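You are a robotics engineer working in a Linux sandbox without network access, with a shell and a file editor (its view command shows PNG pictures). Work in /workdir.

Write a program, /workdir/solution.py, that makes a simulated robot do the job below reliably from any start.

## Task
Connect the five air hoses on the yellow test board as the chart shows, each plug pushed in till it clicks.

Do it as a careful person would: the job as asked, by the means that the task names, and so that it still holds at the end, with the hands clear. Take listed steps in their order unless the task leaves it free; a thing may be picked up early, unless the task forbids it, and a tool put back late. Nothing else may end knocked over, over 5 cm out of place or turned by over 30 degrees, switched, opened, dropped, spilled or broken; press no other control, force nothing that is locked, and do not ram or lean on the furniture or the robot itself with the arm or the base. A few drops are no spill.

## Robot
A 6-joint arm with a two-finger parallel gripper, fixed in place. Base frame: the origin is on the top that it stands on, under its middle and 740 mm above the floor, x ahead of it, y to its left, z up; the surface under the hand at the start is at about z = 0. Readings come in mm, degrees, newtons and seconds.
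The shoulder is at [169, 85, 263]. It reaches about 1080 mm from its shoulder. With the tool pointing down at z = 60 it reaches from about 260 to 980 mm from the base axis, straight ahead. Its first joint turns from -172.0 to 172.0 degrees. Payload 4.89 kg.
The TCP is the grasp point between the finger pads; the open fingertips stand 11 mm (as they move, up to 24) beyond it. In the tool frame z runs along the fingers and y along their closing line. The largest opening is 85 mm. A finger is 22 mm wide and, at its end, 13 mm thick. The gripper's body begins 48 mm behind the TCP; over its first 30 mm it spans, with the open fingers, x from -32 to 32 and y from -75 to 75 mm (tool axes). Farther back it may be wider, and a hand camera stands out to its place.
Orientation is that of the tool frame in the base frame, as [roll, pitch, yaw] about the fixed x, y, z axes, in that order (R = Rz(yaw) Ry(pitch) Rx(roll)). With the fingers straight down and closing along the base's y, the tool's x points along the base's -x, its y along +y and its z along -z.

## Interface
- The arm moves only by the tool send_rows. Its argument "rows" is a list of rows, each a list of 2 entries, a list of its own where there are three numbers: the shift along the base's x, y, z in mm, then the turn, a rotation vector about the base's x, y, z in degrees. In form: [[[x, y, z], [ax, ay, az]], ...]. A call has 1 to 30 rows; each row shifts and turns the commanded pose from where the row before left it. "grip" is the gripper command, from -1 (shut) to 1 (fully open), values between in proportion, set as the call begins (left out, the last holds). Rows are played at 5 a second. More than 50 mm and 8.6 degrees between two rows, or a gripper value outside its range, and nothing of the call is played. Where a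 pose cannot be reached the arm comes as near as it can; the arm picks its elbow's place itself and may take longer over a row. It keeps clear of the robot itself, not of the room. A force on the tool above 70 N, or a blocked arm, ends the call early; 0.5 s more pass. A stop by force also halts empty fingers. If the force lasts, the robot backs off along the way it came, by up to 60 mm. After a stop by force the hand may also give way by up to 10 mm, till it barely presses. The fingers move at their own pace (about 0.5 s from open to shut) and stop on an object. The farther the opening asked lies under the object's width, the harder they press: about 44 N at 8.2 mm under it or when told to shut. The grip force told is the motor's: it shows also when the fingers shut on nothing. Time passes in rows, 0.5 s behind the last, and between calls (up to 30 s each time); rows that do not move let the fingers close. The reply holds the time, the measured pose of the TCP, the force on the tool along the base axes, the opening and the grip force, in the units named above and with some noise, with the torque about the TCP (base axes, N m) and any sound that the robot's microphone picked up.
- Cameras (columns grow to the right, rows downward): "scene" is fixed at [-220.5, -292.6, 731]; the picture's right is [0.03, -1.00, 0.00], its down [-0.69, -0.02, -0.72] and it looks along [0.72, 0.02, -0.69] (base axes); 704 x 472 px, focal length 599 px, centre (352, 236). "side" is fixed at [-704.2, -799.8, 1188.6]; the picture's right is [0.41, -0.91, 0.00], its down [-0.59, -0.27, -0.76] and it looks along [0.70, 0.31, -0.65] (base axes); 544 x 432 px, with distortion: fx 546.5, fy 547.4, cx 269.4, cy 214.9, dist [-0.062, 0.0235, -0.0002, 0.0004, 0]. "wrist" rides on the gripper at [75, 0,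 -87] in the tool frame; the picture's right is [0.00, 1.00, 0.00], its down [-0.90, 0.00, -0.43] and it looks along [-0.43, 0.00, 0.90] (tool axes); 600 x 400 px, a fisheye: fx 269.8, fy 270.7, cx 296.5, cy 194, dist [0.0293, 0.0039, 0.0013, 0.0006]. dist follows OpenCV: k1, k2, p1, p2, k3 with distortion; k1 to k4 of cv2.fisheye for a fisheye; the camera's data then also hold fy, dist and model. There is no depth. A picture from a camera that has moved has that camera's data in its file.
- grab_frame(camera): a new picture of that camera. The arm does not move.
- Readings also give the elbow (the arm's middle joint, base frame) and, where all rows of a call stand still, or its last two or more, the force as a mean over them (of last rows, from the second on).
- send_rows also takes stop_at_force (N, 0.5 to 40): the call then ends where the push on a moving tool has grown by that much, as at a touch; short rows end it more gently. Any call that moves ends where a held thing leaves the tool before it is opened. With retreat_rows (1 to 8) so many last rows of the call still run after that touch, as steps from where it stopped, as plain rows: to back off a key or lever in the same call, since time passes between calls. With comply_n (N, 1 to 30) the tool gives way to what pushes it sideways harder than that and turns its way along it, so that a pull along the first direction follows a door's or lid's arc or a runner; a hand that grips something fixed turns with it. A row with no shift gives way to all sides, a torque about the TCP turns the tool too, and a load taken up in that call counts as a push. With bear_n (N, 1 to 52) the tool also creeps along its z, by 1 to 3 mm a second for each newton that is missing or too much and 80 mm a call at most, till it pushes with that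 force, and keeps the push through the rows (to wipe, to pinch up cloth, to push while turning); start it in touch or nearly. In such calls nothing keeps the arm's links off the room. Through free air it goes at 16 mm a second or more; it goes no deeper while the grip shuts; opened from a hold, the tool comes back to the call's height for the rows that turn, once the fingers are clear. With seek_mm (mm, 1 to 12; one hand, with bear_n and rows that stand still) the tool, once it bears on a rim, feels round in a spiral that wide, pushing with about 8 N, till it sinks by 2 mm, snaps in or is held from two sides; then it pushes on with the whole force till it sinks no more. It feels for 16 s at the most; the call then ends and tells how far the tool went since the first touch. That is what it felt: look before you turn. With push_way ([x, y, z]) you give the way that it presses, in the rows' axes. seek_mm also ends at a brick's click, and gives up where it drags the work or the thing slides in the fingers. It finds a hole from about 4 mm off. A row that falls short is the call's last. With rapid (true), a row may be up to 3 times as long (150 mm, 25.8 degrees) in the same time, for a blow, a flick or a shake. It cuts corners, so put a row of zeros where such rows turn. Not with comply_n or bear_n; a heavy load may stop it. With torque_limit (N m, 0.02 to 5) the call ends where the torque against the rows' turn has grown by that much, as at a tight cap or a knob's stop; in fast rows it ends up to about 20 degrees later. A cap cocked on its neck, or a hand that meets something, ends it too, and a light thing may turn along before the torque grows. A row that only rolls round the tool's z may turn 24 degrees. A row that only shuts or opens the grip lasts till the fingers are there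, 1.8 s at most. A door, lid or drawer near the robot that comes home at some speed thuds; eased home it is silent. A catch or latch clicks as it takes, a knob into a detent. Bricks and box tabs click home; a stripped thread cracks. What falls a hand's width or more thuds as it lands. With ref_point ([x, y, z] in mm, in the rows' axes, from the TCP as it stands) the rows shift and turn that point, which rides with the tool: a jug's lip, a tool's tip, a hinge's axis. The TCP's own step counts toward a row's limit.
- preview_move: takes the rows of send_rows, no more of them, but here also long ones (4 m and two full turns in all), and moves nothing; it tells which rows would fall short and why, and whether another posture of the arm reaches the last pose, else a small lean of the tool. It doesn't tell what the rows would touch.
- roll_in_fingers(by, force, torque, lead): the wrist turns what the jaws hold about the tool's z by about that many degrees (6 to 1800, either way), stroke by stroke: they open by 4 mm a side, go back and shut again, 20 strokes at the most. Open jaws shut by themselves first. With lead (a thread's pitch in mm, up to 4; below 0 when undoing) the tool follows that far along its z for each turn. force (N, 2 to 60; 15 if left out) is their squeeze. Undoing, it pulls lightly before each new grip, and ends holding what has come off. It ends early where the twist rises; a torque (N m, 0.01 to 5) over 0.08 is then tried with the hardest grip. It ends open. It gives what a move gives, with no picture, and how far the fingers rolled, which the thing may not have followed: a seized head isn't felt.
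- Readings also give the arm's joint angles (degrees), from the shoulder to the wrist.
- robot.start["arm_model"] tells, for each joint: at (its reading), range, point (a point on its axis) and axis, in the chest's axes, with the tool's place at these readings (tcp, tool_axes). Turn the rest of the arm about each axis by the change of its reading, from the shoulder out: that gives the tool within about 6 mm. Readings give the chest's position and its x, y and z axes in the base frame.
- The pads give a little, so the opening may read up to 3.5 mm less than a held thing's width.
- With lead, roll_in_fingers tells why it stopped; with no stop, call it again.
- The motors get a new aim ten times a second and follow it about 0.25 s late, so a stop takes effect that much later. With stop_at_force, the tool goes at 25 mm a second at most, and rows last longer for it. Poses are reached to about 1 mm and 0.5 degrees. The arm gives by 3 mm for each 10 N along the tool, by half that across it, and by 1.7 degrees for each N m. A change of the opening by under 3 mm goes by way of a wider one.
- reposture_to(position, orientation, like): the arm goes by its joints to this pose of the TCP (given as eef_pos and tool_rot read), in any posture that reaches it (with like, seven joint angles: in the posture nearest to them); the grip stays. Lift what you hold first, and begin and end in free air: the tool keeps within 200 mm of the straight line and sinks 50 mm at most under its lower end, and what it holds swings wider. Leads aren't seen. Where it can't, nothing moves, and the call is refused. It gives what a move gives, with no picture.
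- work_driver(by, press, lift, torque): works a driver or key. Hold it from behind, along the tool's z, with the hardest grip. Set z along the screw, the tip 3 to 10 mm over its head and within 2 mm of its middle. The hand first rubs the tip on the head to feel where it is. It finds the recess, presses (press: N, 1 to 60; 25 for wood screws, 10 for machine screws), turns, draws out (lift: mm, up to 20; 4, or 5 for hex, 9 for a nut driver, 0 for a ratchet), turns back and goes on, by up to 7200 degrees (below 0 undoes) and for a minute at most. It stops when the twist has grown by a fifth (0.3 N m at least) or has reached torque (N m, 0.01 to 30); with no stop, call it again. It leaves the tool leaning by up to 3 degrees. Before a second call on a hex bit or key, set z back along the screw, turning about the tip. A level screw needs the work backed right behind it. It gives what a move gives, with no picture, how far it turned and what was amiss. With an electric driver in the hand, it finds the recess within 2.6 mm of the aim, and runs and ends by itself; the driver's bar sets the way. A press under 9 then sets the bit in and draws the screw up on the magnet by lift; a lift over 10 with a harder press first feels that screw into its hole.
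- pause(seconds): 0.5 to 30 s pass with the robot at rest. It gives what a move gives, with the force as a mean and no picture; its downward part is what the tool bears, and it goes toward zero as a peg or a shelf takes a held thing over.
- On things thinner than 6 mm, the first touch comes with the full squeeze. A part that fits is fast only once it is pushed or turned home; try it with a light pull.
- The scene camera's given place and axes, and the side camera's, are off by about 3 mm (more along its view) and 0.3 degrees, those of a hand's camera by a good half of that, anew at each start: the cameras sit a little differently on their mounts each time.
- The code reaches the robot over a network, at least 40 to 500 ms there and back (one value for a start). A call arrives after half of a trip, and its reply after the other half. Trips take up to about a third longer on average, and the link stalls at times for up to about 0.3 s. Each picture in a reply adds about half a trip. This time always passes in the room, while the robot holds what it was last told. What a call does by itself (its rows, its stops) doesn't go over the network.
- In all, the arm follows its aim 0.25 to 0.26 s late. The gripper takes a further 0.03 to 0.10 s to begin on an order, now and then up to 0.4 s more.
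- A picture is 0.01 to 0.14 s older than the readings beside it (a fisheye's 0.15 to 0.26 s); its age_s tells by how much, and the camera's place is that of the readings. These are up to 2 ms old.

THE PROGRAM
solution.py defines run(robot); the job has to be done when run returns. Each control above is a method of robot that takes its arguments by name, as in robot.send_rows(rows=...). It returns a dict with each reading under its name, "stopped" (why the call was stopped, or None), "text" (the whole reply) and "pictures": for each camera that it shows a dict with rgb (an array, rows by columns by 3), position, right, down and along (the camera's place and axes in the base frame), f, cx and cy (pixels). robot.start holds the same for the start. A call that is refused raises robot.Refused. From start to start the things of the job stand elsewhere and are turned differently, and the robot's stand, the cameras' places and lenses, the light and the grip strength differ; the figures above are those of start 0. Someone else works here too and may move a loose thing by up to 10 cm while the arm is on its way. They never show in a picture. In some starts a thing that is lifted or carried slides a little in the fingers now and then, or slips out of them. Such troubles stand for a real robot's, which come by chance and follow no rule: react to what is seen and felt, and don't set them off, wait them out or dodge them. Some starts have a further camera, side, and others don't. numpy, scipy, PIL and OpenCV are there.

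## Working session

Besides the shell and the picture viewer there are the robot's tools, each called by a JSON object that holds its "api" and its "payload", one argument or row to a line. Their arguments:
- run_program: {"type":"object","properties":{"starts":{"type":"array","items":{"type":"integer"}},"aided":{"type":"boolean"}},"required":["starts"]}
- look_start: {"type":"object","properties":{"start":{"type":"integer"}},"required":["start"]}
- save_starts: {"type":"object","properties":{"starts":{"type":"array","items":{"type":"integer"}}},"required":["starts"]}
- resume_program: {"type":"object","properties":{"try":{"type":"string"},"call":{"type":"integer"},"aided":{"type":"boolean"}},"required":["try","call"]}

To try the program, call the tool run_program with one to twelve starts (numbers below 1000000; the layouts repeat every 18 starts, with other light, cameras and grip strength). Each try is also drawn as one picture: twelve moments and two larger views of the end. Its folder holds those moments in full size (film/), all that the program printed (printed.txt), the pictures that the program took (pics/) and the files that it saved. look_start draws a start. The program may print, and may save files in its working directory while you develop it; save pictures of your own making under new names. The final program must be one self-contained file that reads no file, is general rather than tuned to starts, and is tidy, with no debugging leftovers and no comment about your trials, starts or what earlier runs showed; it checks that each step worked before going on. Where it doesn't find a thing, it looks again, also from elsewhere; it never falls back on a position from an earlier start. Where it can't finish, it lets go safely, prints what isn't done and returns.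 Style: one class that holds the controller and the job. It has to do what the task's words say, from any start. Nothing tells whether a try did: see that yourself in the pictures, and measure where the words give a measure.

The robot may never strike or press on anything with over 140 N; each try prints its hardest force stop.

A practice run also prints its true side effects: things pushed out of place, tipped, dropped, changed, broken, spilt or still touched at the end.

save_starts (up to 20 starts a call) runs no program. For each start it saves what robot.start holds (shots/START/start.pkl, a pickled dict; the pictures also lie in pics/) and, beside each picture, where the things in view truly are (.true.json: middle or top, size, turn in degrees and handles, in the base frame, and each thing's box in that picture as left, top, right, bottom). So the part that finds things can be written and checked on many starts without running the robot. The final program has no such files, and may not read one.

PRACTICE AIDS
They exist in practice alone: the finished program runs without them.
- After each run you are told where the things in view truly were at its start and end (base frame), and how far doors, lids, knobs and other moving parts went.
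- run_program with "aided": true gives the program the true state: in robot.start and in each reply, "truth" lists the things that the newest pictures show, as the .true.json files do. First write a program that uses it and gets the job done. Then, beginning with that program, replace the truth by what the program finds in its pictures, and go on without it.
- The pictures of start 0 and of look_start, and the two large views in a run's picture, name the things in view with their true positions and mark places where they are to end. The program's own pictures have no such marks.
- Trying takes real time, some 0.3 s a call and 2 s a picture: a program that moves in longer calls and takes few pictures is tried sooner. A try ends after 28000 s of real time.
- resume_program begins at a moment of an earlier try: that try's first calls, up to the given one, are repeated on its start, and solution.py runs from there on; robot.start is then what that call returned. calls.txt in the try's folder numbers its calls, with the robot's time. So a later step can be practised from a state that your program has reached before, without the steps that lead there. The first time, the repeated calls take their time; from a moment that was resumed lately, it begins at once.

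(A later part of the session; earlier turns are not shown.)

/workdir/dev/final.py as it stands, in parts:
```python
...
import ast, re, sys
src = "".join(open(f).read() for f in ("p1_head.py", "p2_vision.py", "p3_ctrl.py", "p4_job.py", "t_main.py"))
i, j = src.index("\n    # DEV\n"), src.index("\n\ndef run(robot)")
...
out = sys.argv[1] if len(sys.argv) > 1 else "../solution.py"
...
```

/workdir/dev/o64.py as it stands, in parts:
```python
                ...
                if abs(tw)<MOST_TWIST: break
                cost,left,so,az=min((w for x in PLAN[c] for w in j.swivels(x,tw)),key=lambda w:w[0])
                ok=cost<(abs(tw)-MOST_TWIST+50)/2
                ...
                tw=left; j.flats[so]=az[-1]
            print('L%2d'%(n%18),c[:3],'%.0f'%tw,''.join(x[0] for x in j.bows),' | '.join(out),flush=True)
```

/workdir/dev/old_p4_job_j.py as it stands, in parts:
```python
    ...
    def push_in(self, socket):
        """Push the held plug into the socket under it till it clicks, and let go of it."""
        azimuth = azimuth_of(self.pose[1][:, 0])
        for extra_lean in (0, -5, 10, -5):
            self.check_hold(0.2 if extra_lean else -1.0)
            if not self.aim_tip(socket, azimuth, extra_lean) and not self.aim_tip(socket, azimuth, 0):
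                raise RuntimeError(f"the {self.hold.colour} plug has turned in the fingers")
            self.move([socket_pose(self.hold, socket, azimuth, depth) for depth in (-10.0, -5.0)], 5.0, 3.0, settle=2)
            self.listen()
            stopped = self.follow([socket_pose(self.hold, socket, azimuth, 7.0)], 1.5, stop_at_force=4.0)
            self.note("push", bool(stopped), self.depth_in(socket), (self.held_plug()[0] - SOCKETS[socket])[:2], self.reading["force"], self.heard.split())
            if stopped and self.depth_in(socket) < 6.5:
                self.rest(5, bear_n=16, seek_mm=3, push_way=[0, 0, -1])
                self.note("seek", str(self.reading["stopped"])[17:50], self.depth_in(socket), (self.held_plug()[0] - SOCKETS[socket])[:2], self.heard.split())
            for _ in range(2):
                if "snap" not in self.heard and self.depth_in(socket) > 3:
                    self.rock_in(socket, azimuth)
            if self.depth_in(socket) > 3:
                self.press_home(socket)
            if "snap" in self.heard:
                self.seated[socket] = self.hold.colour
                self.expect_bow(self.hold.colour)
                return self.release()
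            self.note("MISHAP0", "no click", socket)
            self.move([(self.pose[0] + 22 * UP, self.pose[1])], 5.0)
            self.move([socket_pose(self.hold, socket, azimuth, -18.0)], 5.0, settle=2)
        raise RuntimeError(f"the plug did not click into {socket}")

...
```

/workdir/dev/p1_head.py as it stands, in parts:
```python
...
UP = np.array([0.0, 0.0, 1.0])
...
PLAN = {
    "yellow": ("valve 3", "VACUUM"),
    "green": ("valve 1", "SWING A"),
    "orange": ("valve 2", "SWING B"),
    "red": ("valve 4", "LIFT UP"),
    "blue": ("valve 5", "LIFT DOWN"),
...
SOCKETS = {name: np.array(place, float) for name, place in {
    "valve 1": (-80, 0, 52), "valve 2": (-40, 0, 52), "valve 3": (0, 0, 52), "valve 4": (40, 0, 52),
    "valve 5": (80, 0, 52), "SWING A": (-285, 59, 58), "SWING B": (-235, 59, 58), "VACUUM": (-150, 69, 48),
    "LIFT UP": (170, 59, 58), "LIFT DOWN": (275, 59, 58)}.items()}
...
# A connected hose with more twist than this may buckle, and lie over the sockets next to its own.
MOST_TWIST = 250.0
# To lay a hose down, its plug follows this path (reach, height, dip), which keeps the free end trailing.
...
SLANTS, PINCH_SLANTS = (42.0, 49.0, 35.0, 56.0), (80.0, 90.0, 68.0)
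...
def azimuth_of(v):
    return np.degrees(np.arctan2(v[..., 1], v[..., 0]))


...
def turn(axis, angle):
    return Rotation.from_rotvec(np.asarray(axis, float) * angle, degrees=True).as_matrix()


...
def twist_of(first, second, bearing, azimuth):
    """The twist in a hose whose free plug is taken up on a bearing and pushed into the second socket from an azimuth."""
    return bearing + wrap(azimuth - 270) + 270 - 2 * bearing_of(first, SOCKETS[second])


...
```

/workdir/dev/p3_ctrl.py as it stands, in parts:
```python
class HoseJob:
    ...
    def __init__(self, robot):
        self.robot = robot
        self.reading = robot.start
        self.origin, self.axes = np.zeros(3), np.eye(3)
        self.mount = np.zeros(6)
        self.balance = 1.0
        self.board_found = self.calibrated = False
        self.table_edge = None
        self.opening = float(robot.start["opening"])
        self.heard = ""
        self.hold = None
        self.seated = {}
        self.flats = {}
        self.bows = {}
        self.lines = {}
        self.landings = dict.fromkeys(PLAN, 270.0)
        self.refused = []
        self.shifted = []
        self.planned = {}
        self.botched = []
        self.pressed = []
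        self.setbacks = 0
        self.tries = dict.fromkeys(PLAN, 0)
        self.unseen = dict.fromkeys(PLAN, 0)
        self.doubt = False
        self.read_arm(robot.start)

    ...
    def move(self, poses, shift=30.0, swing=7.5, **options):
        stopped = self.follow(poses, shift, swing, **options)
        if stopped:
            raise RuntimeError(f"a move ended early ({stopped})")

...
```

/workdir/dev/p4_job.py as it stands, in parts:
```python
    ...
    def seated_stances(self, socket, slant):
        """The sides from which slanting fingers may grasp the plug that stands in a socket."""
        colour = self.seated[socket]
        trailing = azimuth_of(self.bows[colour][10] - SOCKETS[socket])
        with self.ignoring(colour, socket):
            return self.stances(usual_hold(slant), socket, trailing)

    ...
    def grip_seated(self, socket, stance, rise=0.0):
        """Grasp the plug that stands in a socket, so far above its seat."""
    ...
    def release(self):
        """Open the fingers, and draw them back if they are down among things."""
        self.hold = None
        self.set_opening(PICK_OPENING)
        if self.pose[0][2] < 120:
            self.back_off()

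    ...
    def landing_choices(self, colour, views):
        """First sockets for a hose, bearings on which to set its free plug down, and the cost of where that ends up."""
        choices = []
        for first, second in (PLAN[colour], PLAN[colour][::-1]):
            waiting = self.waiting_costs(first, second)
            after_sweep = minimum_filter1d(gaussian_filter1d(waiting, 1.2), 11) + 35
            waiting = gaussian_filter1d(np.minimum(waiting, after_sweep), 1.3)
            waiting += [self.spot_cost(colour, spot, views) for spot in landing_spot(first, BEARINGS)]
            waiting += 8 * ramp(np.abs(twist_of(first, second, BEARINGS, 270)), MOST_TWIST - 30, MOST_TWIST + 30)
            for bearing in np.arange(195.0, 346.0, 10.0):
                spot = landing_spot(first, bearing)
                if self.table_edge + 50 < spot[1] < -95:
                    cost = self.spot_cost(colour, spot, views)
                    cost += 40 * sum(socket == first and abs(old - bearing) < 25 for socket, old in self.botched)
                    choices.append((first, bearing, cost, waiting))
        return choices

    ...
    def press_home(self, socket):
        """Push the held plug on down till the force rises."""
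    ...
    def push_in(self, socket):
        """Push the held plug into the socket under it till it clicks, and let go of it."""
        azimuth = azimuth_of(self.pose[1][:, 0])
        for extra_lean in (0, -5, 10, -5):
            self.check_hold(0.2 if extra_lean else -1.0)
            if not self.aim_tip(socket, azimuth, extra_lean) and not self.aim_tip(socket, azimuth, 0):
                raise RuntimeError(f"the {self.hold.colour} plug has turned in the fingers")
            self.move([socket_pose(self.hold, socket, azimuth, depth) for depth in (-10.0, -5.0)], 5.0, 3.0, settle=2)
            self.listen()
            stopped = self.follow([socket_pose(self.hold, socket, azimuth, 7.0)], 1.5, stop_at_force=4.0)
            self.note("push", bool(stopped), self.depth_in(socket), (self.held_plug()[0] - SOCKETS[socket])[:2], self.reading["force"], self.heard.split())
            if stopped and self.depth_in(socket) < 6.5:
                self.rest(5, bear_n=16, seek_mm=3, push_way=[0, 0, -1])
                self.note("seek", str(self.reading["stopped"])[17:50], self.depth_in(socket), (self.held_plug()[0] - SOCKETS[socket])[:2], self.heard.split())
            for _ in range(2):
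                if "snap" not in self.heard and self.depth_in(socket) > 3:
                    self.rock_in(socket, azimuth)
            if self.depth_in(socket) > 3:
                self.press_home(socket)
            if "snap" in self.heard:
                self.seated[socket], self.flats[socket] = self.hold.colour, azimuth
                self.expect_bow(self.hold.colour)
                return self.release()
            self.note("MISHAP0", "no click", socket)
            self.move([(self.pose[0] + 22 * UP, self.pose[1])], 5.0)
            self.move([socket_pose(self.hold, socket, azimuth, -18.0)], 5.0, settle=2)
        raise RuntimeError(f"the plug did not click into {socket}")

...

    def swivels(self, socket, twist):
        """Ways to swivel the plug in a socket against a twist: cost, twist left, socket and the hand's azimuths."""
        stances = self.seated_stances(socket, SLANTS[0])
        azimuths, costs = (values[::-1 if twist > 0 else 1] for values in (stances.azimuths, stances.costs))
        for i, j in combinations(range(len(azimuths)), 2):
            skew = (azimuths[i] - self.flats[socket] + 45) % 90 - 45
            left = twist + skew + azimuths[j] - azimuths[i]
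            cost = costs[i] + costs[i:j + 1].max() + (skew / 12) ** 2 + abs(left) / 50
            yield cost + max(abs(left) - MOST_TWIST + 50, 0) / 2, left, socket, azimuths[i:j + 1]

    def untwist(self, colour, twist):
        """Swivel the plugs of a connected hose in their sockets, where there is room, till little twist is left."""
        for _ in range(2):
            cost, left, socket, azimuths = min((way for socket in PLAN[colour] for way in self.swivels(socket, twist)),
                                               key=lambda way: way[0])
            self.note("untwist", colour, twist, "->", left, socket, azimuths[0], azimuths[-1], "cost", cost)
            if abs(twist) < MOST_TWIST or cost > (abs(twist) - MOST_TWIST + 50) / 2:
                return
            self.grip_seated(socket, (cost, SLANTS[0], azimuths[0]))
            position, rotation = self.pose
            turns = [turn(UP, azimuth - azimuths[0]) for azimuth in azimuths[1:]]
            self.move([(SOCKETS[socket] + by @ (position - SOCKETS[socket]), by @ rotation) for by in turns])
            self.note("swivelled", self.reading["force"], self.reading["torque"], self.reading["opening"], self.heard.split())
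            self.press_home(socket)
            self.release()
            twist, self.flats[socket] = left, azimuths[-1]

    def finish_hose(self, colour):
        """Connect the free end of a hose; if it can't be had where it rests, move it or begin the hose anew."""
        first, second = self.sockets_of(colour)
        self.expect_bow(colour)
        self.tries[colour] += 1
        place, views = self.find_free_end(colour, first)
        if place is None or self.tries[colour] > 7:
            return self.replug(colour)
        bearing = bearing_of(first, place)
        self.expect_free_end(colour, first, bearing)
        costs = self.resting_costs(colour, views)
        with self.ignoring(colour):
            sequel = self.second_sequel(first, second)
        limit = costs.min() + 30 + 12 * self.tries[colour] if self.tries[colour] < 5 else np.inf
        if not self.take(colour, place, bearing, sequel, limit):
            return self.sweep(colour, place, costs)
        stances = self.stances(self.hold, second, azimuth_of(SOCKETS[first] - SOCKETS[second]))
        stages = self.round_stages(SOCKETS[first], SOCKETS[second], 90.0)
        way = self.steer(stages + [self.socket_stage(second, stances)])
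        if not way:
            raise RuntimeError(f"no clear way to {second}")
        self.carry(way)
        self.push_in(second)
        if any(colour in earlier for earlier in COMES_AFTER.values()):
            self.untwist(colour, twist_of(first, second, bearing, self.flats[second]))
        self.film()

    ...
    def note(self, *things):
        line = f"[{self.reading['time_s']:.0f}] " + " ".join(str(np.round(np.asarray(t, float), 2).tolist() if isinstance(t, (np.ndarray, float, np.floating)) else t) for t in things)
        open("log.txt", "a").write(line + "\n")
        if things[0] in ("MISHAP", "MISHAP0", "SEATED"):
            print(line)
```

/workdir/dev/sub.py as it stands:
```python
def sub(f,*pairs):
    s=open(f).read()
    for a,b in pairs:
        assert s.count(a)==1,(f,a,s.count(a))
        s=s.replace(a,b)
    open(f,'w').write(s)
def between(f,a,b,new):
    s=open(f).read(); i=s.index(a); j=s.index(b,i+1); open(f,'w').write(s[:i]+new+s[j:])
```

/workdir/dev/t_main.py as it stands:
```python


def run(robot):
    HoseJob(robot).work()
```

```bash
cd /workdir/dev; python3 - <<'E'
from sub import *
sub('p1_head.py',("MOST_TWIST = 250.0","MOST_TWIST = 215.0"),
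("The twist in a hose whose free plug is taken up on a bearing and pushed into the second socket from an azimuth.",
 "The twist in a hose whose free plug is taken up on a bearing and pushed into its socket from an azimuth."))
sub('p3_ctrl.py',("        self.flats = {}\n",""))
sub('p4_job.py',
("self.seated[socket], self.flats[socket] = self.hold.colour, azimuth","self.seated[socket] = self.hold.colour"),
("MOST_TWIST - 30, MOST_TWIST + 30)","MOST_TWIST, MOST_TWIST + 60)"),
("twist_of(first, second, bearing, self.flats[second])","twist_of(first, second, bearing, azimuth_of(way[-1][1][:, 0]))"))
between('p4_job.py','    def swivels(self, socket, twist):','    def finish_hose','''    def swivels(self, socket, twist):
        """The arcs of azimuths through which the hand has room to swivel the plug in a socket against a twist."""
        stances = self.seated_stances(socket, SLANTS[0])
        azimuths, costs = (values[::-1 if twist > 0 else 1] for values in (stances.azimuths, stances.costs))
        return [SimpleNamespace(socket=socket, azimuths=azimuths[i:j + 1], cost=costs[i:j + 1].max())
                for i, j in combinations(range(len(azimuths)), 2)
                if 35 <= abs(azimuths[j] - azimuths[i]) <= 110 and costs[i:j + 1].max() < 12]

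    def untwist(self, colour, twist):
        """Swivel the plugs of a connected hose in their sockets till little twist is left."""
        for _ in range(2):
            arcs = [arc for socket in PLAN[colour] for arc in self.swivels(socket, twist)]
            if abs(twist) < MOST_TWIST or not arcs:
                self.note("twist", colour, twist)
                return
            arc = min(arcs, key=lambda arc: arc.cost - np.ptp(arc.azimuths) / 4)
            self.note("untwist", colour, twist, arc.socket, arc.azimuths[0], arc.azimuths[-1], "cost", arc.cost)
            self.grip_seated(arc.socket, (arc.cost, SLANTS[0], arc.azimuths[0]))
            mouth, (position, rotation) = SOCKETS[arc.socket], self.pose
            turns = [turn(UP, azimuth - arc.azimuths[0]) for azimuth in arc.azimuths[1:]]
            self.move([(mouth + by @ (position - mouth), by @ rotation) for by in turns], settle=2)
            self.note("swivelled", self.reading["force"], self.reading["torque"], self.reading["opening"], self.heard.split())
            self.press_home(arc.socket)
            self.release()
            twist += arc.azimuths[-1] - arc.azimuths[0]

''')
s=open('o64.py').read()
i=s.index("                cost,left,so,az"); j=s.index("            print('L%2d")
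s=s[:i]+'''                arcs=[w for x in PLAN[c] for w in j.swivels(x,tw)]
                if not arcs: break
                a=min(arcs, key=lambda arc: arc.cost - np.ptp(arc.azimuths) / 4)
                out.append('%.0f %s %.0f..%.0f cost %.0f'%(tw,a.socket,a.azimuths[0],a.azimuths[-1],a.cost))
                tw+=a.azimuths[-1]-a.azimuths[0]
'''+s[j:]
open('o64.py','w').write(s)
E
sh build.sh;export OMP_NUM_THREADS=1 OPENBLAS_NUM_THREADS=1; (python3 o64.py 029_start101 029_start90 029_start92 029_start106 028_start82 028_start86 > /tmp/f1 & python3 o64.py 029_start94 029_start99 029_start103 028_start87 028_start83 028_start88 > /tmp/f2; wait); cat /tmp/f1 /tmp/f2; python3 final.py /tmp/final.py; sed -n 60,100p fake.py
```

```text
L11 red -203 r -313 valve 4 195..305 cost 2
L11 yel 170 rby 265 VACUUM 290..195 cost 9
L11 gre 160 rbyg 290 valve 1 285..220 cost 5 | 225 valve 1 285..220 cost 5
L 0 yel 161 y 
L 0 red -215 yr -280 LIFT UP 255..320 cost 7
L 0 gre 215 yrbg 335 valve 1 285..225 cost 6 | 275 valve 1 285..225 cost 6
L 2 red -154 r -264 valve 4 205..315 cost 2
L 2 yel 164 ry 274 valve 3 275..220 cost 6 | 219 valve 3 275..220 cost 6
L 2 yel 165 ry 275 valve 3 275..220 cost 6 | 220 valve 3 275..220 cost 6
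L 2 gre 211 ryg 301 valve 1 285..240 cost 5 | 256 valve 1 285..240 cost 5
L16 red -191 r 
L16 red -191 r 
L16 yel 165 ry 260 VACUUM 290..195 cost 9
L16 gre 166 ryg 296 valve 1 285..220 cost 5 | 231 valve 1 285..220 cost 5
L10 red -198 r -308 valve 4 195..305 cost 2
L10 yel 175 rby 270 VACUUM 290..195 cost 9
L10 gre 166 rbyg 296 valve 1 285..220 cost 5 | 231 valve 1 285..220 cost 5
L14 red -146 r 
L14 yel 163 ry 273 valve 3 275..220 cost 6 | 218 valve 3 275..220 cost 6
L14 gre 225 rybg 315 valve 1 285..240 cost 5 | 270 valve 1 285..240 cost 5
L 4 red -160 r 
L 4 yel 163 rby 258 VACUUM 290..195 cost 9
L 4 gre 165 rbyg 295 valve 1 285..220 cost 5 | 230 valve 1 285..220 cost 5
L 9 red -111 r 
L 9 yel 173 ry 293 valve 3 275..215 cost 6 | 233 valve 3 275..215 cost 6
L 9 gre 221 ryg 341 valve 1 285..225 cost 7 | 281 valve 1 285..225 cost 7
L13 yel 179 y 
L13 gre 217 yg 307 valve 1 285..240 cost 5 | 262 valve 1 285..240 cost 5
L13 red -175 ygor -255 LIFT UP 255..335 cost 6
L13 red -175 ygor -255 LIFT UP 255..335 cost 6
L13 red -176 ygor -256 LIFT UP 255..335 cost 6
L13 red -176 ygor -256 LIFT UP 255..335 cost 6
L13 red -181 ygor -261 LIFT UP 255..335 cost 6
L15 red -162 r 
L15 yel 166 ry 276 valve 3 275..220 cost 6 | 221 valve 3 275..220 cost 6
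L15 gre 225 ryg 315 valve 1 285..240 cost 5 | 270 valve 1 285..240 cost 5
L11 red -184 r -294 valve 4 195..305 cost 2
L11 yel 172 rby 267 VACUUM 290..195 cost 9
L11 gre 160 rbyg 290 valve 1 285..220 cost 5 | 225 valve 1 285..220 cost 5
L16 red -190 r 
L16 yel 164 ry 259 VACUUM 290..195 cost 9
L16 gre 161 ryg 291 valve 1 285..220 cost 5 | 226 valve 1 285..220 cost 5
attributes never read: set()
undefined: set()
unknown self.x: set()
1842 lines
        p,r=s.pose; s.move([(np.r_[p[:2],340],r)]); s.calibrated=True
    def look(s): return SimpleNamespace(free=None,position=s.pose[0]+s.pose[1]@(75,0,-87))
    def film(s): pass
    def keep(s,*a,**k): pass
    def tell(s,p): pass
    def check_hold(s,a): pass
    def follow(s,poses,*a,**o):
        if o.get('stop_at_force')==2.0:
            p,r=poses[0]; HoseJob.follow(s,[(p+14.1*unit(s.pose[0]-p),r)],*a,**o); return 'touch'
        return HoseJob.follow(s,poses,*a,**o)
    def hangs_over_edge(s,c): return False
    def inspect(s):
        S.sample=lambda *a:1; S.collar_rise=lambda *a:((1.5 if not s.pressed and os.environ.get('PRESS') else 0),1); r=HoseJob.inspect(s); S.sample=sample; return r
    def sweep(s,c,place,costs):
        HoseJob.sweep(s,c,place,costs); b=s.landings[c]+s.rng.normal()*4
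        s.P[c]=[s.mk(c,SOCKETS[s.sockets_of(c)[0]]*(1,1,0)+s.rng.uniform(250,295)*heading(b)+17*UP,b+s.rng.normal()*12,s.rng.uniform(34,45))]
    def expect_free_end(s,c,sock,b):
        super().expect_free_end(c,sock,b)
        if sock not in s.seated or s.hold:
            b=np.clip(b+s.rng.normal()*12,190,352); s.P[c]=[s.mk(c,SOCKETS[sock]*(1,1,0)+s.rng.uniform(250,295)*heading(b)+17*UP,b+s.rng.normal()*15-(6 if b>270 else -6),s.rng.uniform(34,45))]
    def release(s):
        if s.hold and s.held_plug()[0][2]<30:
            c,a=s.held_plug(); col=s.hold.colour; c[2]=7
            s.P[col]=[s.mk(col,c,azimuth_of(a),0),s.mk(col,c-377*unit(a*(1,1,0)),azimuth_of(-a),0)]
        super().release()
    def find_free_end(s,c,sock):
        b=s.landings[c]
        s.look_at(landing_spot(sock,b),[back*heading(b)+h*UP for h in (320,370) for back in (0,-60,-120)],b+np.array([0,20,-20,45,-45,90,-90]))
        return s.P[c][0].centre,[]
    def note(s,*t):
        line=f"{s.n}[{s.reading['time_s']:.0f}] "+" ".join(str(np.round(np.asarray(x,float),1).tolist() if isinstance(x,(np.ndarray,float,np.floating)) else x) for x in t)
        s.loglines.append(line)
        if t[0]=='landing': s.lc=getattr(s,'lc',[])+[f'{t[2][-3:]}:{t[1]:.0f}']
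        if t[0]=='SEATED': line+=' '+' '.join(s.lc)
        if s.verbose or t[0] in ('MISHAP','MISHAP0','SEATED','steer fails at','brush'): print(line[:200])
if __name__=='__main__':
    seed=int(sys.argv[1]); L=[int(a) for a in sys.argv[2:]]
    for n in L:
        t=time.time(); j=Fake(n,seed,len(L)==1); j.work()
```

```bash
cd /workdir/dev; ls; wc -l p1_head.py p2_vision.py p3_ctrl.py p4_job.py t_main.py; cat build.sh; ls ../runs | tail -5
```

```text
ba.py
base.py
build.sh
cam.py
drift.py
e1.py
e2.py
e3.py
e4.py
ev.sh
fake.py
fakeall.sh
final.py
final_subs.py
mont.py
o1.py
o10.py
o11.py
o12.py
o13.py
o14.py
o15.py
o16.py
o17.py
o18.py
o19.py
o2.py
o20.py
o21.py
o22.py
o23.py
o24.py
o25.py
o26.py
o27.py
o28.py
o29.py
o3.py
o30.py
o31.py
o32.py
o33.py
o34.py
o35.py
o36.py
o37.py
o38.py
o39.py
o4.py
o40.py
o41.py
o42.py
o43.py
o44.py
o45.py
o46.py
o47.py
o48.py
o49.py
o5.py
o50.py
o51.py
o52.py
o53.py
o54.py
o55.py
o6.py
o60.py
o61.py
o62.py
o63.py
o64.py
o7.py
o8.py
o9.py
old_p1_d.py
old_p1_e.py
old_p1_head_f.py
old_p1_head_g.py
old_p1_head_h.py
old_p1_head_j.py
old_p2_d.py
old_p2_e.py
old_p2_vision_f.py
old_p2_vision_g.py
old_p2_vision_h.py
old_p2_vision_j.py
old_p3_ctrl_f.py
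old_p3_ctrl_g.py
old_p3_ctrl_h.py
old_p3_ctrl_j.py
old_p3_e.py
old_p4_a.py
old_p4_b.py
old_p4_c.py
old_p4_d.py
old_p4_e.py
old_p4_job_f.py
old_p4_job_g.py
old_p4_job_h.py
old_p4_job_i.py
old_p4_job_j.py
p1_head.py
p2_vision.py
p3_ctrl.py
p4_job.py
pm.py
pushes.sh
sub.py
t_chart.py
t_exp.py
t_main.py
t_survey.py
t_swivel.py
tri.py
viz.py
   376 p1_head.py
   306 p2_vision.py
   331 p3_ctrl.py
   915 p4_job.py
     4 t_main.py
  1932 total
cd /workdir/dev; cat p1_head.py p2_vision.py p3_ctrl.py p4_job.py ${1:-t_main.py} > ../solution.py; python3 -m pyflakes ../solution.py 2>/dev/null; python3 -c "import ast;ast.parse(open('../solution.py').read())"
032_start126
032_start127
032_start128
032_start129
033_start83
```

```bash
cd /workdir/dev; cat p4_job.py
```

```text
    def survey(self, wide=False):
        """Views of the table in front of the board, and of the board; if wide, from places farther apart."""
        if wide:
            stations = [((-240, -150, 0), -55), ((-120, 30, 30), -70), ((130, 30, 30), -70), ((290, -140, 0), -55)]
        else:
            stations = [((-140, -130, 0), -55), ((10, -115, 0), 30), ((0, 10, 30), -70), ((150, -130, 0), -55)]
        sides = np.r_[np.roll((0, -60, 60), self.setbacks), -120, 120]
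        views = []
        for target, back in stations[::1 if self.pose[0][0] < 0 else -1]:
            self.look_at(target, [(side, back, height) for side in sides for height in (340, 385)], (270, 250, 290))
            views.append(self.look())
        if self.table_edge is None:
            self.table_edge = find_table_edge(views)
        self.keep("wide" if wide else "survey", views=views)
        return views

    def close_views(self, place, azimuth):
        """Two views of a plug from close by, if possible from either side of the azimuth in which it points."""
        heights, alongs, sides = spread((175, 230, 290), (50, 0, -60, 110), (90, -90, 45, -45, 0, 150, -150))
        offsets = np.outer(sides, heading(azimuth + 90)) + np.outer(alongs, heading(azimuth)) + np.outer(heights, UP)
        costs = (heights - 175) / 8 + np.abs(alongs - 40) / 25 + np.abs(np.abs(sides) - 90) / 30
        views = []
        for _ in range(2):
            self.look_at(place, offsets, azimuth + np.array([0, 20, -20, 45, -45, 90, -90]), costs)
            views.append(self.look())
            apart = np.degrees(np.arccos(np.clip(-unit(offsets) @ sight_line(views[0], place), -1, 1)))
            costs = costs + np.maximum(50 - apart, 0) ** 2 / 40
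        return views

    # Taking a plug

    def grasp_choices(self, centre, azimuth, dip, sequel, slants=SLANTS):
        """Ways to take a plug by its body, the fingers slanting along it from behind, and what they cost.

        The sequel gives, for each slant, the stances from which the plug could then be pushed in.
        """
        slants, lifts, skews = spread(slants, (-2, 0, 1, 1.5, 2, 3, 4.5, 6), (0, 8, -8, 16, -16, 24, -24))
        axes = heading(azimuth + skews, dip)
        rotations = tool_axes(azimuth + skews, 90 - slants - dip)
        ends = centre + finger_lead(slants, lifts)[:, None] * axes + lifts[:, None] * heading(azimuth + skews, dip - 90)
        positions = ends - FINGER_REACH * rotations[:, :, 2]
        costs, joints = self.pose_costs(positions, rotations, tips=0.2, body=6.0)
        costs += self.pose_costs(positions - BACK_OFF * rotations[:, :, 2], rotations)[0] / 2
        costs += ((slants - slants[0]) / 6) ** 2 + (lifts + 2) ** 2 / 6 + 3 * np.maximum(lifts - 3, 0) ** 2
        costs += (skews / 6) ** 2
        for slant, stances in sequel.items():
            winding = np.maximum(np.abs(stances.rolls - joints[slants == slant, 5:]) - stances.free_roll, 0)
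            costs[slants == slant] += (stances.costs + winding).min(1)
        return costs, positions, rotations, axes

    def plan_grasp(self, plug, views, sequel, like=False):
        """The best way to take a plug that keeps the fingers off the other hoses."""
        azimuth, dip = plug.angles[:2]
        centre = plug.centre
        if centre[2] < (3 if plug.bare else 11.5) and abs(dip) < 9:
            centre, dip = np.r_[centre[:2], 2.5 if plug.bare else BODY_HALF[2]], 0.0
        costs, positions, rotations, axes = self.grasp_choices(centre, azimuth, dip, sequel,
                                                               PINCH_SLANTS if plug.bare else SLANTS)
        costs += 55 * sum(np.linalg.norm(centre - place) < 12 for place in self.refused)
        if like:
            costs[np.abs(self.posture(positions, rotations)[0][:, 5] - self.reading["joint angles"][-1]) > 40] = np.inf
        fingers = positions[:, None] + finger_points(PICK_OPENING, 3.0) @ rotations.transpose(0, 2, 1)
        touches = {other: touched_volume(views, other, centre, fingers) for other in PLAN if other != plug.colour}

        def costs_without(moved):
            return costs + 3 * np.sqrt(sum(count for other, count in touches.items() if other not in moved))

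        best = int(np.argmin(costs_without(())))
        return SimpleNamespace(plug=plug, centre=centre, axis=axes[best], pose=(positions[best], rotations[best]),
                               cost=costs_without(())[best], costs_without=costs_without, touches={other: int(n[best]) for other, n in touches.items() if n[best]})

    def take(self, colour, place, azimuth, sequel, limit=np.inf):
        """Look at the plug near this place from close by, once more on the way in, and grasp it if that is handy."""
        for tolerance in (0.25, 0.28, 0.3):
            views = self.close_views(place, azimuth)
            plugs = [plug for plug in find_plugs(views, colour) or [fit_plug(views, colour, place)]
                     if plug and plug.sound and np.linalg.norm(plug.centre - place) < 110]
            if not plugs:
                self.keep("lost", views=views, colour=colour, place=place)
                self.note("MISHAP0", "not seen", colour)
                azimuth += 30
                continue
            plug = min(plugs, key=lambda plug: np.linalg.norm(plug.centre - place))
            place, azimuth = plug.centre, plug.angles[0]
            for socket in self.seated_ends(colour):
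                self.bows[colour] = hose_bow(socket, plug.centre, plug.axis)[:-3]
            with self.ignoring(colour):
                grasp = self.plan_grasp(plug, views, sequel)
            if not grasp.cost < limit:
                self.keep("dear", views=views, colour=colour, place=place)
                self.tell(plug)
                self.note("dear", grasp.cost, limit, grasp.touches)
                return False
            position, rotation = grasp.pose
            self.travel([(position - BACK_OFF * rotation[:, 2], rotation)])
            views.append(self.look())
            plug = fit_plug(views, colour, plug.centre, plug.angles)
            self.tell(plug)
            self.keep("take", plug=plug, views=views)
            if plug and plug.sound and plug.misfit < tolerance and np.linalg.norm(plug.centre - place) < 4:
                with self.ignoring(colour):
                    grasp = self.plan_grasp(plug, views, sequel, like=True)
                self.note("grasp", grasp.cost, grasp.touches)
                if grasp.cost < np.inf:
                    self.close_on(colour, grasp.centre, grasp.axis, grasp.pose)
                    self.bows.pop(colour, None)
                    return True
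        return False

    def pinch(self, grasp):
        """Take a hose by a bare stretch, as neither of its plugs can be had."""
        position, rotation = grasp.pose
        self.travel([(position - BACK_OFF * rotation[:, 2], rotation)])
        self.close_on(grasp.plug.colour, grasp.centre, grasp.axis, grasp.pose, bare=True)

    def close_on(self, colour, centre, axis, pose, bare=False):
        """Slide the open fingers over a plug's body or a bare hose, feeling for things in the way, and shut them."""
        position, rotation = pose
        self.move([(position - 20 * rotation[:, 2], rotation)], 15.0, settle=2)
        if self.follow([pose], 3.0, stop_at_force=5.0):
            self.note("touch", (self.pose[0] - position) @ rotation)
            self.move([(self.pose[0] - 1.0 * rotation[:, 2], rotation)])
        if (position - self.pose[0]) @ rotation[:, 2] < 5:
            self.rest(4, grip=-1.0)
        least, most = (2.5, 9) if bare else (9, 17 if centre[2] < 9 else 21)
        if not least < self.reading["opening"] < most:
            self.note("closed", self.reading["opening"], (self.pose[0] - position) @ rotation)
            self.refused.append(centre)
            raise RuntimeError(f"the fingers did not get the {colour} plug")
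        position, rotation = self.pose
        self.opening = self.reading["opening"]
        self.hold = SimpleNamespace(
            colour=colour, place=(centre - position) @ rotation * (1, 0, 1), far_end=None, least=least,
            slant=np.degrees(np.arctan2(axis @ rotation[:, 0], axis @ rotation[:, 2])))
        self.note("hold", self.reading["opening"], self.reading["grasp_force"], self.hold.place, self.hold.slant)

    def seated_stances(self, socket, slant):
        """The sides from which slanting fingers may grasp the plug that stands in a socket."""
        colour = self.seated[socket]
        trailing = azimuth_of(self.bows[colour][10] - SOCKETS[socket])
        with self.ignoring(colour, socket):
            return self.stances(usual_hold(slant), socket, trailing)

    def seated_stance(self, socket):
        """The handiest way to grasp the plug that stands in a socket: its cost, the fingers' slant and the azimuth."""
        return min((cost + abs(slant - SLANTS[0]) / 3, slant, azimuth) for slant in SLANTS
                   for stances in [self.seated_stances(socket, slant)]
                   for cost, azimuth in zip(stances.costs, stances.azimuths))

    def grip_seated(self, socket, stance, rise=0.0):
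        """Grasp the plug that stands in a socket, so far above its seat."""
        colour = self.seated[socket]
        cost, slant, azimuth = stance
        self.note("grip seated", socket, rise, cost, slant, azimuth)
        if cost == np.inf:
            raise RuntimeError(f"the plug in {socket} can't be reached")
        position, rotation = socket_pose(usual_hold(slant), socket, azimuth, TIP - SEATED - rise - 1)
        with self.ignoring(None, socket):
            self.travel([(position - BACK_OFF * rotation[:, 2], rotation)])
        try:
            self.close_on(colour, SOCKETS[socket] + (SEATED + rise) * UP, -UP, (position, rotation))
        finally:
            if self.reading["opening"] < 5:
                del self.seated[socket]
                self.pressed = [other for other in self.pressed if other != socket]

    def held_plug(self):
        """The middle and the axis of the held plug."""
        position, rotation = self.pose
        slant = np.radians(self.hold.slant)
        return position + rotation @ self.hold.place, rotation @ (np.sin(slant), 0, np.cos(slant))

    def check_hold(self, least_score):
        """See whether the plug still sits in the fingers, and how far it has slid."""
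        view = self.look()
        centre, axis = self.held_plug()
        shift, score = body_shift(view, self.hold.colour, centre, axis)
        self.keep("hold", views=[view], pose=self.pose, hold=self.hold)
        self.tell(SimpleNamespace(colour=self.hold.colour, centre=centre, axis=axis, angles=np.array([azimuth_of(self.pose[1][:, 0]), 90, 0]), errors=[self.reading["opening"]], grow=shift, stub=score))
        if self.reading["opening"] < self.hold.least or (abs(shift) > 9 if score > 0.45 else score < least_score):
            raise RuntimeError(f"the {self.hold.colour} plug sits badly in the fingers")
        if score > 0.45:
            self.hold.place = self.hold.place + (shift + 0.5) * axis @ self.pose[1]

    def back_off(self):
        """Draw the open fingers back along themselves, rising too where the wrist would come near things."""
        position, rotation = self.pose
        ends = position - BACK_OFF * rotation[:, 2] + np.outer((0, 15, 30), UP)
        room = np.minimum(*[self.clearances(position + part * (ends - position), np.stack([rotation] * 3)).body
                            for part in (0.5, 1.0)])
        self.move([(ends[np.argmax(np.minimum(room, 12))], rotation)], 12.0)

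    def release(self):
        """Open the fingers, and draw them back if they are down among things."""
        self.hold = None
        self.set_opening(PICK_OPENING)
        if self.pose[0][2] < 120:
            self.back_off()

    # Carrying

    def steer(self, stages, limit=np.inf):
        """The cheapest smooth way for the held plug through one choice of each stage; None if it exceeds the limit.

        A stage gives for each choice the plug's middle, the hand's azimuth, the plug's dip and a cost.
        """
        usual_step = np.array([10.0, 10.0, 12.0, 20.0, 20.0, 28.0])
        position, rotation = self.pose
        lifted = (position + 35 * UP, rotation)
        total, before, trail = np.zeros(1), self.posture(lifted[0][None], rotation[None])[0], []
        for centres, azimuths, dips, costs in stages:
            positions, rotations = held_pose(self.hold, centres, azimuths, dips)
            more, joints = self.pose_costs(positions, rotations, tips=2.0, opening=self.opening)
            effort = cdist(joints / usual_step, before / usual_step, "sqeuclidean")
            ways = np.where(effort < 9, total + effort, np.inf)
            trail.append((positions, rotations, ways.argmin(1)))
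            total, before = ways.min(1) + costs + more, joints
            if total.min() == np.inf:
                self.note("steer fails at", len(trail), len(stages))
                return None
        way, choice = [], total.argmin()
        for positions, rotations, earlier in trail[::-1]:
            way.insert(0, (positions[choice], rotations[choice]))
            choice = earlier[choice]
        self.note("steer", total.min(), [round(azimuth_of(r[:, 0]) % 360) for _, r in way], self.path_cost([lifted] + way, 5.0))
        return [lifted] + way if self.path_cost([lifted] + way, 5.0) < limit else None

    def carry(self, way):
        self.move(way[:1], 10.0, settle=0)
        self.move(way[1:], 18.0, 6.0, settle=2)

    def edge_risk(self, places):
        return np.maximum(self.table_edge + 100 - places[..., 1], 0) / 20

    def hanging_stages(self, spot, facing, heights_down):
        """Peel the held hose up from over its far end, carry it hanging, and lower that end toward a spot."""
        centre, axis = self.held_plug()
        first_dip = dip_of(axis)
        far_end = np.clip(self.hold.far_end, (-260, self.table_edge + 80, 0), (330, 40, 0))
        azimuths, heights, nods, dx, dy = spread(
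            range(0, 360, 15), (345, 310), (0, -15, 15), (0, -70, 70), (0, 50, -40))
        strays = (345 - heights) / 35 + np.abs(nods) / 15 + np.hypot(dx, dy) / 50
        stages = []
        for rise, along in zip((0.25, 0.45, 0.65, 0.85) + (1.0,) * 8, (0.0,) * 4 + tuple(np.linspace(0, 1, 8))):
            under = far_end + along * (spot - far_end) + np.stack([dx, dy, 0 * dx], 1)
            centres = centre + rise * (hanging_place(under, azimuths, heights) - centre)
            askew = (1 - rise) * (wrap(azimuths - azimuth_of(centre - far_end)) / 30) ** 2
            stages.append((centres, azimuths, first_dip + rise * (HANG_DIP + nods - first_dip),
                           strays + askew + self.edge_risk(centres) + self.edge_risk(under)))
        swings, nods = spread(range(-30, 31, 15), (0, -15, 15))
        for height in heights_down:
            stages.append((hanging_place(spot, facing + swings, height), facing + swings, HANG_DIP + nods,
< truncated lines 254-650 >
...ces = [view.position + ray * (view.position[2] - 18) / -ray[2] for ray in body_rays(view, colour)
                  if np.linalg.norm(np.cross(mouths, ray), axis=1).min() > 14]
        return [place for place in places if 200 < np.linalg.norm((place - SOCKETS[socket])[:2]) < 330
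                and np.linalg.norm(place - spot) < 330 and self.table_edge - 20 < place[1] < 100], view

    def find_free_end(self, colour, socket):
        """Where the free plug of a hose with one end in this socket rests, or None; and the views that were taken."""
        places, view = self.look_round(colour, socket, self.landings[colour])
        spot, views = landing_spot(socket, self.landings[colour]), [view]
        if len(places) != 1:
            self.note("MISHAP0", "free end not at once", len(places))
            views += self.survey()
            places = [plug.centre for plug in find_plugs(views, colour)] + places
        for bearing in (355.0, 185.0):
            if not places:
                places, _ = self.attempt(lambda: self.look_round(colour, socket, bearing)) or ([], None)
        place = min(places, key=lambda place: np.linalg.norm(place - spot), default=None)
        if place is not None: self.note("landed", place - spot, bearing_of(socket, place), np.linalg.norm((place - SOCKETS[socket])[:2]))
        return place, views

    def sweep(self, colour, place, costs):
        """Push the bow of a hose round its seated end with shut fingers, till its free plug rests in a better spot."""
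        socket = self.sockets_of(colour)[0]
        foot, start = SOCKETS[socket] * (1, 1, 0), bearing_of(socket, place)
        reach = np.linalg.norm((place - foot)[:2])
        insets, leads, azimuths, tilts = spread((1, 3, 5), (48, 34), range(0, 360, 20), (0, 20, -20))
        rotations = tool_axes(azimuths, tilts)
        touches = self.bows[colour][-insets.astype(int)]
        radii, heights = np.linalg.norm((touches - foot)[:, :2], axis=1), np.maximum(touches[:, 2] - 32, 22)
        for goal in BEARINGS[np.argsort(costs + np.abs(BEARINGS - start) / 5)[:10]]:
            side, track = np.sign(goal - start), foot + reach * heading(np.linspace(start, goal, 9))
            if abs(goal - start) < 12 or track[:, 1].min() < min(self.table_edge + 45, place[1] - 1):
                continue
            first = bearing_of(socket, touches) - side * np.degrees(leads / radii)
            last = goal + side * (4 * self.tries[colour] - 6)
            arc = [first + part * (last - first) for part in (0, 0, 0.25, 0.5, 0.75, 1, 0.8, 0.8)]
            path = [foot + radii[:, None] * heading(bearings) + np.outer(heights + lift, UP)
                    - FINGER_REACH * rotations[:, :, 2] for bearings, lift in zip(arc, (90, 0, 0, 0, 0, 0, 0, 90))]
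            with self.ignoring(colour):
                total, joints = zip(*[self.pose_costs(positions, rotations, tips=5.0) for positions in path])
            total = np.max(total, 0) + 2.5 * insets - leads / 3 + np.abs(tilts) / 10 + crowding(azimuths, start + 180)
            total[np.ptp(np.array(joints)[:, :, 5], axis=0) > 90] = np.inf
            total += self.pose_costs(path[0], rotations)[0] / 4
            best = total.argmin()
            if total[best] < 60:
                self.note("MISHAP0", "sweep", colour, start, goal, total[best], insets[best], leads[best], azimuths[best], tilts[best])
                way = [(positions[best], rotations[best]) for positions in path]
                self.travel([(way[0][0] + 10 * UP, way[0][1])])
                self.set_opening(2.0)
                self.move(way[1:], 10.0)
                self.set_opening(PICK_OPENING)
                return self.expect_free_end(colour, socket, goal)
        self.tries[colour] += 2
        raise RuntimeError(f"the {colour} hose can't be swept to a better spot")

    def replug(self, colour):
        """Pull the one seated plug of a hose out again, and begin that hose anew."""
        socket = self.sockets_of(colour)[0]
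        self.note("MISHAP0", "replug", colour)
        self.botched.append(self.planned[colour])
        self.tries[colour] = 0
        self.grip_seated(socket, self.seated_stance(socket))
        self.hold.far_end = landing_spot(socket, self.landings[colour])
        del self.seated[socket], self.bows[colour]
        self.listen()
        self.move([(self.pose[0] + 25 * UP, self.pose[1])], 3.0)
        self.heard = ""
        self.plug_first([])

    def swivels(self, socket, twist):
        """The arcs of azimuths through which the hand has room to swivel the plug in a socket against a twist."""
        stances = self.seated_stances(socket, SLANTS[0])
        azimuths, costs = (values[::-1 if twist > 0 else 1] for values in (stances.azimuths, stances.costs))
        return [SimpleNamespace(socket=socket, azimuths=azimuths[i:j + 1], cost=costs[i:j + 1].max())
                for i, j in combinations(range(len(azimuths)), 2)
                if 35 <= abs(azimuths[j] - azimuths[i]) <= 110 and costs[i:j + 1].max() < 12]

    def untwist(self, colour, twist):
        """Swivel the plugs of a connected hose in their sockets till little twist is left."""
        for _ in range(2):
            arcs = [arc for socket in PLAN[colour] for arc in self.swivels(socket, twist)]
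            if abs(twist) < MOST_TWIST or not arcs:
                self.note("twist", colour, twist)
                return
            arc = min(arcs, key=lambda arc: arc.cost - np.ptp(arc.azimuths) / 4)
            self.note("untwist", colour, twist, arc.socket, arc.azimuths[0], arc.azimuths[-1], "cost", arc.cost)
            self.grip_seated(arc.socket, (arc.cost, SLANTS[0], arc.azimuths[0]))
            mouth, (position, rotation) = SOCKETS[arc.socket], self.pose
            turns = [turn(UP, azimuth - arc.azimuths[0]) for azimuth in arc.azimuths[1:]]
            self.move([(mouth + by @ (position - mouth), by @ rotation) for by in turns], settle=2)
            self.note("swivelled", self.reading["force"], self.reading["torque"], self.reading["opening"], self.heard.split())
            self.press_home(arc.socket)
            self.release()
            twist += arc.azimuths[-1] - arc.azimuths[0]

    def finish_hose(self, colour):
        """Connect the free end of a hose; if it can't be had where it rests, move it or begin the hose anew."""
        first, second = self.sockets_of(colour)
        self.expect_bow(colour)
        self.tries[colour] += 1
        place, views = self.find_free_end(colour, first)
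        if place is None or self.tries[colour] > 7:
            return self.replug(colour)
        bearing = bearing_of(first, place)
        self.expect_free_end(colour, first, bearing)
        costs = self.resting_costs(colour, views)
        with self.ignoring(colour):
            sequel = self.second_sequel(first, second)
        limit = costs.min() + 30 + 12 * self.tries[colour] if self.tries[colour] < 5 else np.inf
        if not self.take(colour, place, bearing, sequel, limit):
            return self.sweep(colour, place, costs)
        stances = self.stances(self.hold, second, azimuth_of(SOCKETS[first] - SOCKETS[second]))
        stages = self.round_stages(SOCKETS[first], SOCKETS[second], 90.0)
        way = self.steer(stages + [self.socket_stage(second, stances)])
        if not way:
            raise RuntimeError(f"no clear way to {second}")
        self.carry(way)
        self.push_in(second)
        if any(colour in earlier for earlier in COMES_AFTER.values()):
            self.untwist(colour, twist_of(first, second, bearing, azimuth_of(way[-1][1][:, 0])))
        self.film()

    def inspect(self):
        """Look at the seated plugs; press again on those that stand high or don't show. Tells whether all were home."""
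        slopes, distances, azimuths = spread((13, 21, 30), (195, 235), (270, 250, 290, 232, 308))
        views = []
        for target in ((-260, 59, 85), (-125, 35, 80), (-20, 0, 80), (60, 0, 80), (222, 59, 85)):
            self.look_at(target, heading(azimuths, -slopes) * distances[:, None], (270, 250, 290, 232, 308),
                         slopes + distances / 10 + np.abs(azimuths - 270) / 10)
            views.append(self.look())
        self.keep("inspect", views=views)
        suspects = {}
        for socket, colour in self.seated.items():
            collar = SOCKETS[socket] + COLLAR * UP
            sights = [collar_rise(view, colour, SOCKETS[socket]) for view in views
                      if sample(view, view.free, collar) > 0.9 and np.linalg.norm(view.position - collar) < 290]
            rises = [rise for rise, score in sights if score > 0.5]
            self.note("inspect", socket, np.round(sights, 1))
            play = 1.3 if self.doubt else 1.6 if self.seated_stance(socket)[0] < 40 else 2.8
            if not rises and self.pressed.count(socket) < 1 + self.doubt:
                suspects[socket] = 0.0
            elif rises and np.median(rises) > play + self.pressed.count(socket):
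                suspects[socket] = np.median(rises)
        for socket, rise in suspects.items():
            self.note("MISHAP0", "press again", socket, rise)
            self.pressed.append(socket)
            self.grip_seated(socket, self.seated_stance(socket), rise)
            self.press_home(socket)
            self.release()
        self.doubt = False
        return not suspects

    def put_down(self):
        """Put the held plug back on the table, held as usual, as it may have turned in the fingers."""
        colour = self.hold.colour
        vars(self.hold).update(vars(usual_hold(np.clip(self.hold.slant, SLANTS[0], SLANTS[1]), 2.0)))
        if not self.seated_ends(colour):
            return self.lay_down()
        socket = self.sockets_of(colour)[0]
        costs = self.resting_costs(colour, []) + np.abs(BEARINGS - self.landings[colour]) / 10
        swings = np.arange(-60.0, 61.0, 10.0)
        for bearing in BEARINGS[np.argsort(costs)[:12:2]]:
            spot = landing_spot(socket, bearing)
            way = self.steer(self.round_stages(SOCKETS[socket], spot, 42.0) + [
                (spot + height * UP, bearing + swings, 42.0, np.abs(swings) / 10) for height in (90, 55, 24)])
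            if way:
                self.note("put down", bearing)
                self.carry(way)
                return self.expect_free_end(colour, socket, bearing)
        raise RuntimeError("no clear way back to the table")

    def recover(self):
        """After a setback: put down what is still held, and let go."""
        self.setbacks += 1
        self.bows = {colour: bow for colour, bow in self.bows.items() if self.seated_ends(colour)}
        self.rest(2)
        if self.hold and self.reading["opening"] > self.hold.least:
            centre = self.held_plug()[0]
            if centre[2] > 30 and all(np.linalg.norm(centre - SOCKETS[socket]) > 22 for socket in self.seated):
                self.attempt(self.put_down)
        self.attempt(self.release)
        for colour in PLAN:
            self.expect_bow(colour)

    def step(self):
        """Do the next piece of the job; tells whether all is done."""
        ends = {colour: len(self.seated_ends(colour)) for colour in PLAN}
        self.listen()
        if not self.calibrated:
            self.locate_board()
        if self.doubt or len(self.seated) == len(SOCKETS):
            return self.inspect() and len(self.seated) == len(SOCKETS)
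        if 1 in ends.values():
            self.finish_hose(min(ends, key=lambda colour: ends[colour] != 1))
        else:
            self.begin_hose()
        return False

    def attempt(self, action):
        """Gives what an action gives, or None if it met with trouble."""
        try:
            return action()
        except (RuntimeError, ValueError, LookupError, TypeError, self.robot.Refused) as trouble:
            print(f"Setback: {trouble}")
            self.note("MISHAP" if isinstance(trouble, RuntimeError) else "MISHAP0", repr(trouble)[:120])
            if not isinstance(trouble, RuntimeError): import traceback; traceback.print_exc()
            self.film()
            return None

    def withdraw(self):
        """Take the hand up, clear of the board and the hoses."""
        self.look_at((0, -100, 0), [(x, -70, z) for z in (385, 430) for x in (0, 100, -100)], (270, 250, 290))

    def work(self):
        done = False
        for _ in range(MOST_STEPS):
            done = self.attempt(self.step)
            if done or self.setbacks == MOST_SETBACKS:
                break
            if done is None:
                self.recover()
        if self.hold:
            self.recover()
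        if self.calibrated:
            self.attempt(self.withdraw)
        for colour, sockets in PLAN.items():
            for socket in sockets:
                if socket not in self.seated:
                    print(f"Not done: the {colour} hose is not plugged into {socket}.")
        if not done and len(self.seated) == len(SOCKETS):
            print("Not done: the last check that all plugs are home.")
        self.note("SEATED", len(self.seated), done, "setbacks", self.setbacks)

    # DEV
    def film(self):
        self.robot.grab_frame(camera="scene")

    def keep(self, tag, **things):
        import pickle, gzip
        if "views" in things:
            things["views"] = [SimpleNamespace(**{**vars(v), "colours": {}, "rgb": v.raw, "raw": None, "free": v.free > 0.5}) for v in things["views"]]
        state = {k: v for k, v in vars(self).items() if k not in ("robot", "log")}
        state["reading"] = {k: v for k, v in self.reading.items() if k != "pictures"}
        pickle.dump((things, state), gzip.open(f"k{self.reading['time_s']:04.0f}_{tag}.pkl", "wb", 1))

    def tell(self, plug):
        if plug is None:
            return self.note("plug None")
        off = None
        if self.truth:
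            T = [(np.array(t["centre"]) - self.origin) @ self.axes for t in self.truth if t["name"] == plug.colour + " hose plug"]
            H = [(np.array(c) - self.origin) @ self.axes for t in self.truth if t["name"] == plug.colour + " air hose" for c in t["corners"]]
            if T:
                q = min(T, key=lambda q: np.linalg.norm(q - plug.centre))
                A = plug_axes(*plug.angles[:2], 0)
                off = (q - plug.centre) @ A - (2.5, 0, 0)
                if H:
                    d = unit(q - min(H, key=lambda h: np.linalg.norm(h - q))) @ A
                    off = np.r_[off, np.degrees(d[1:])]
        self.note(" plug", plug.centre.round(1), plug.angles.round(), np.array(plug.errors), plug.grow, plug.stub, "true off", None if off is None else off.round(1))

    def note(self, *things):
        line = f"[{self.reading['time_s']:.0f}] " + " ".join(str(np.round(np.asarray(t, float), 2).tolist() if isinstance(t, (np.ndarray, float, np.floating)) else t) for t in things)
        open("log.txt", "a").write(line + "\n")
        if things[0] in ("MISHAP", "MISHAP0", "SEATED"):
            print(line)
```

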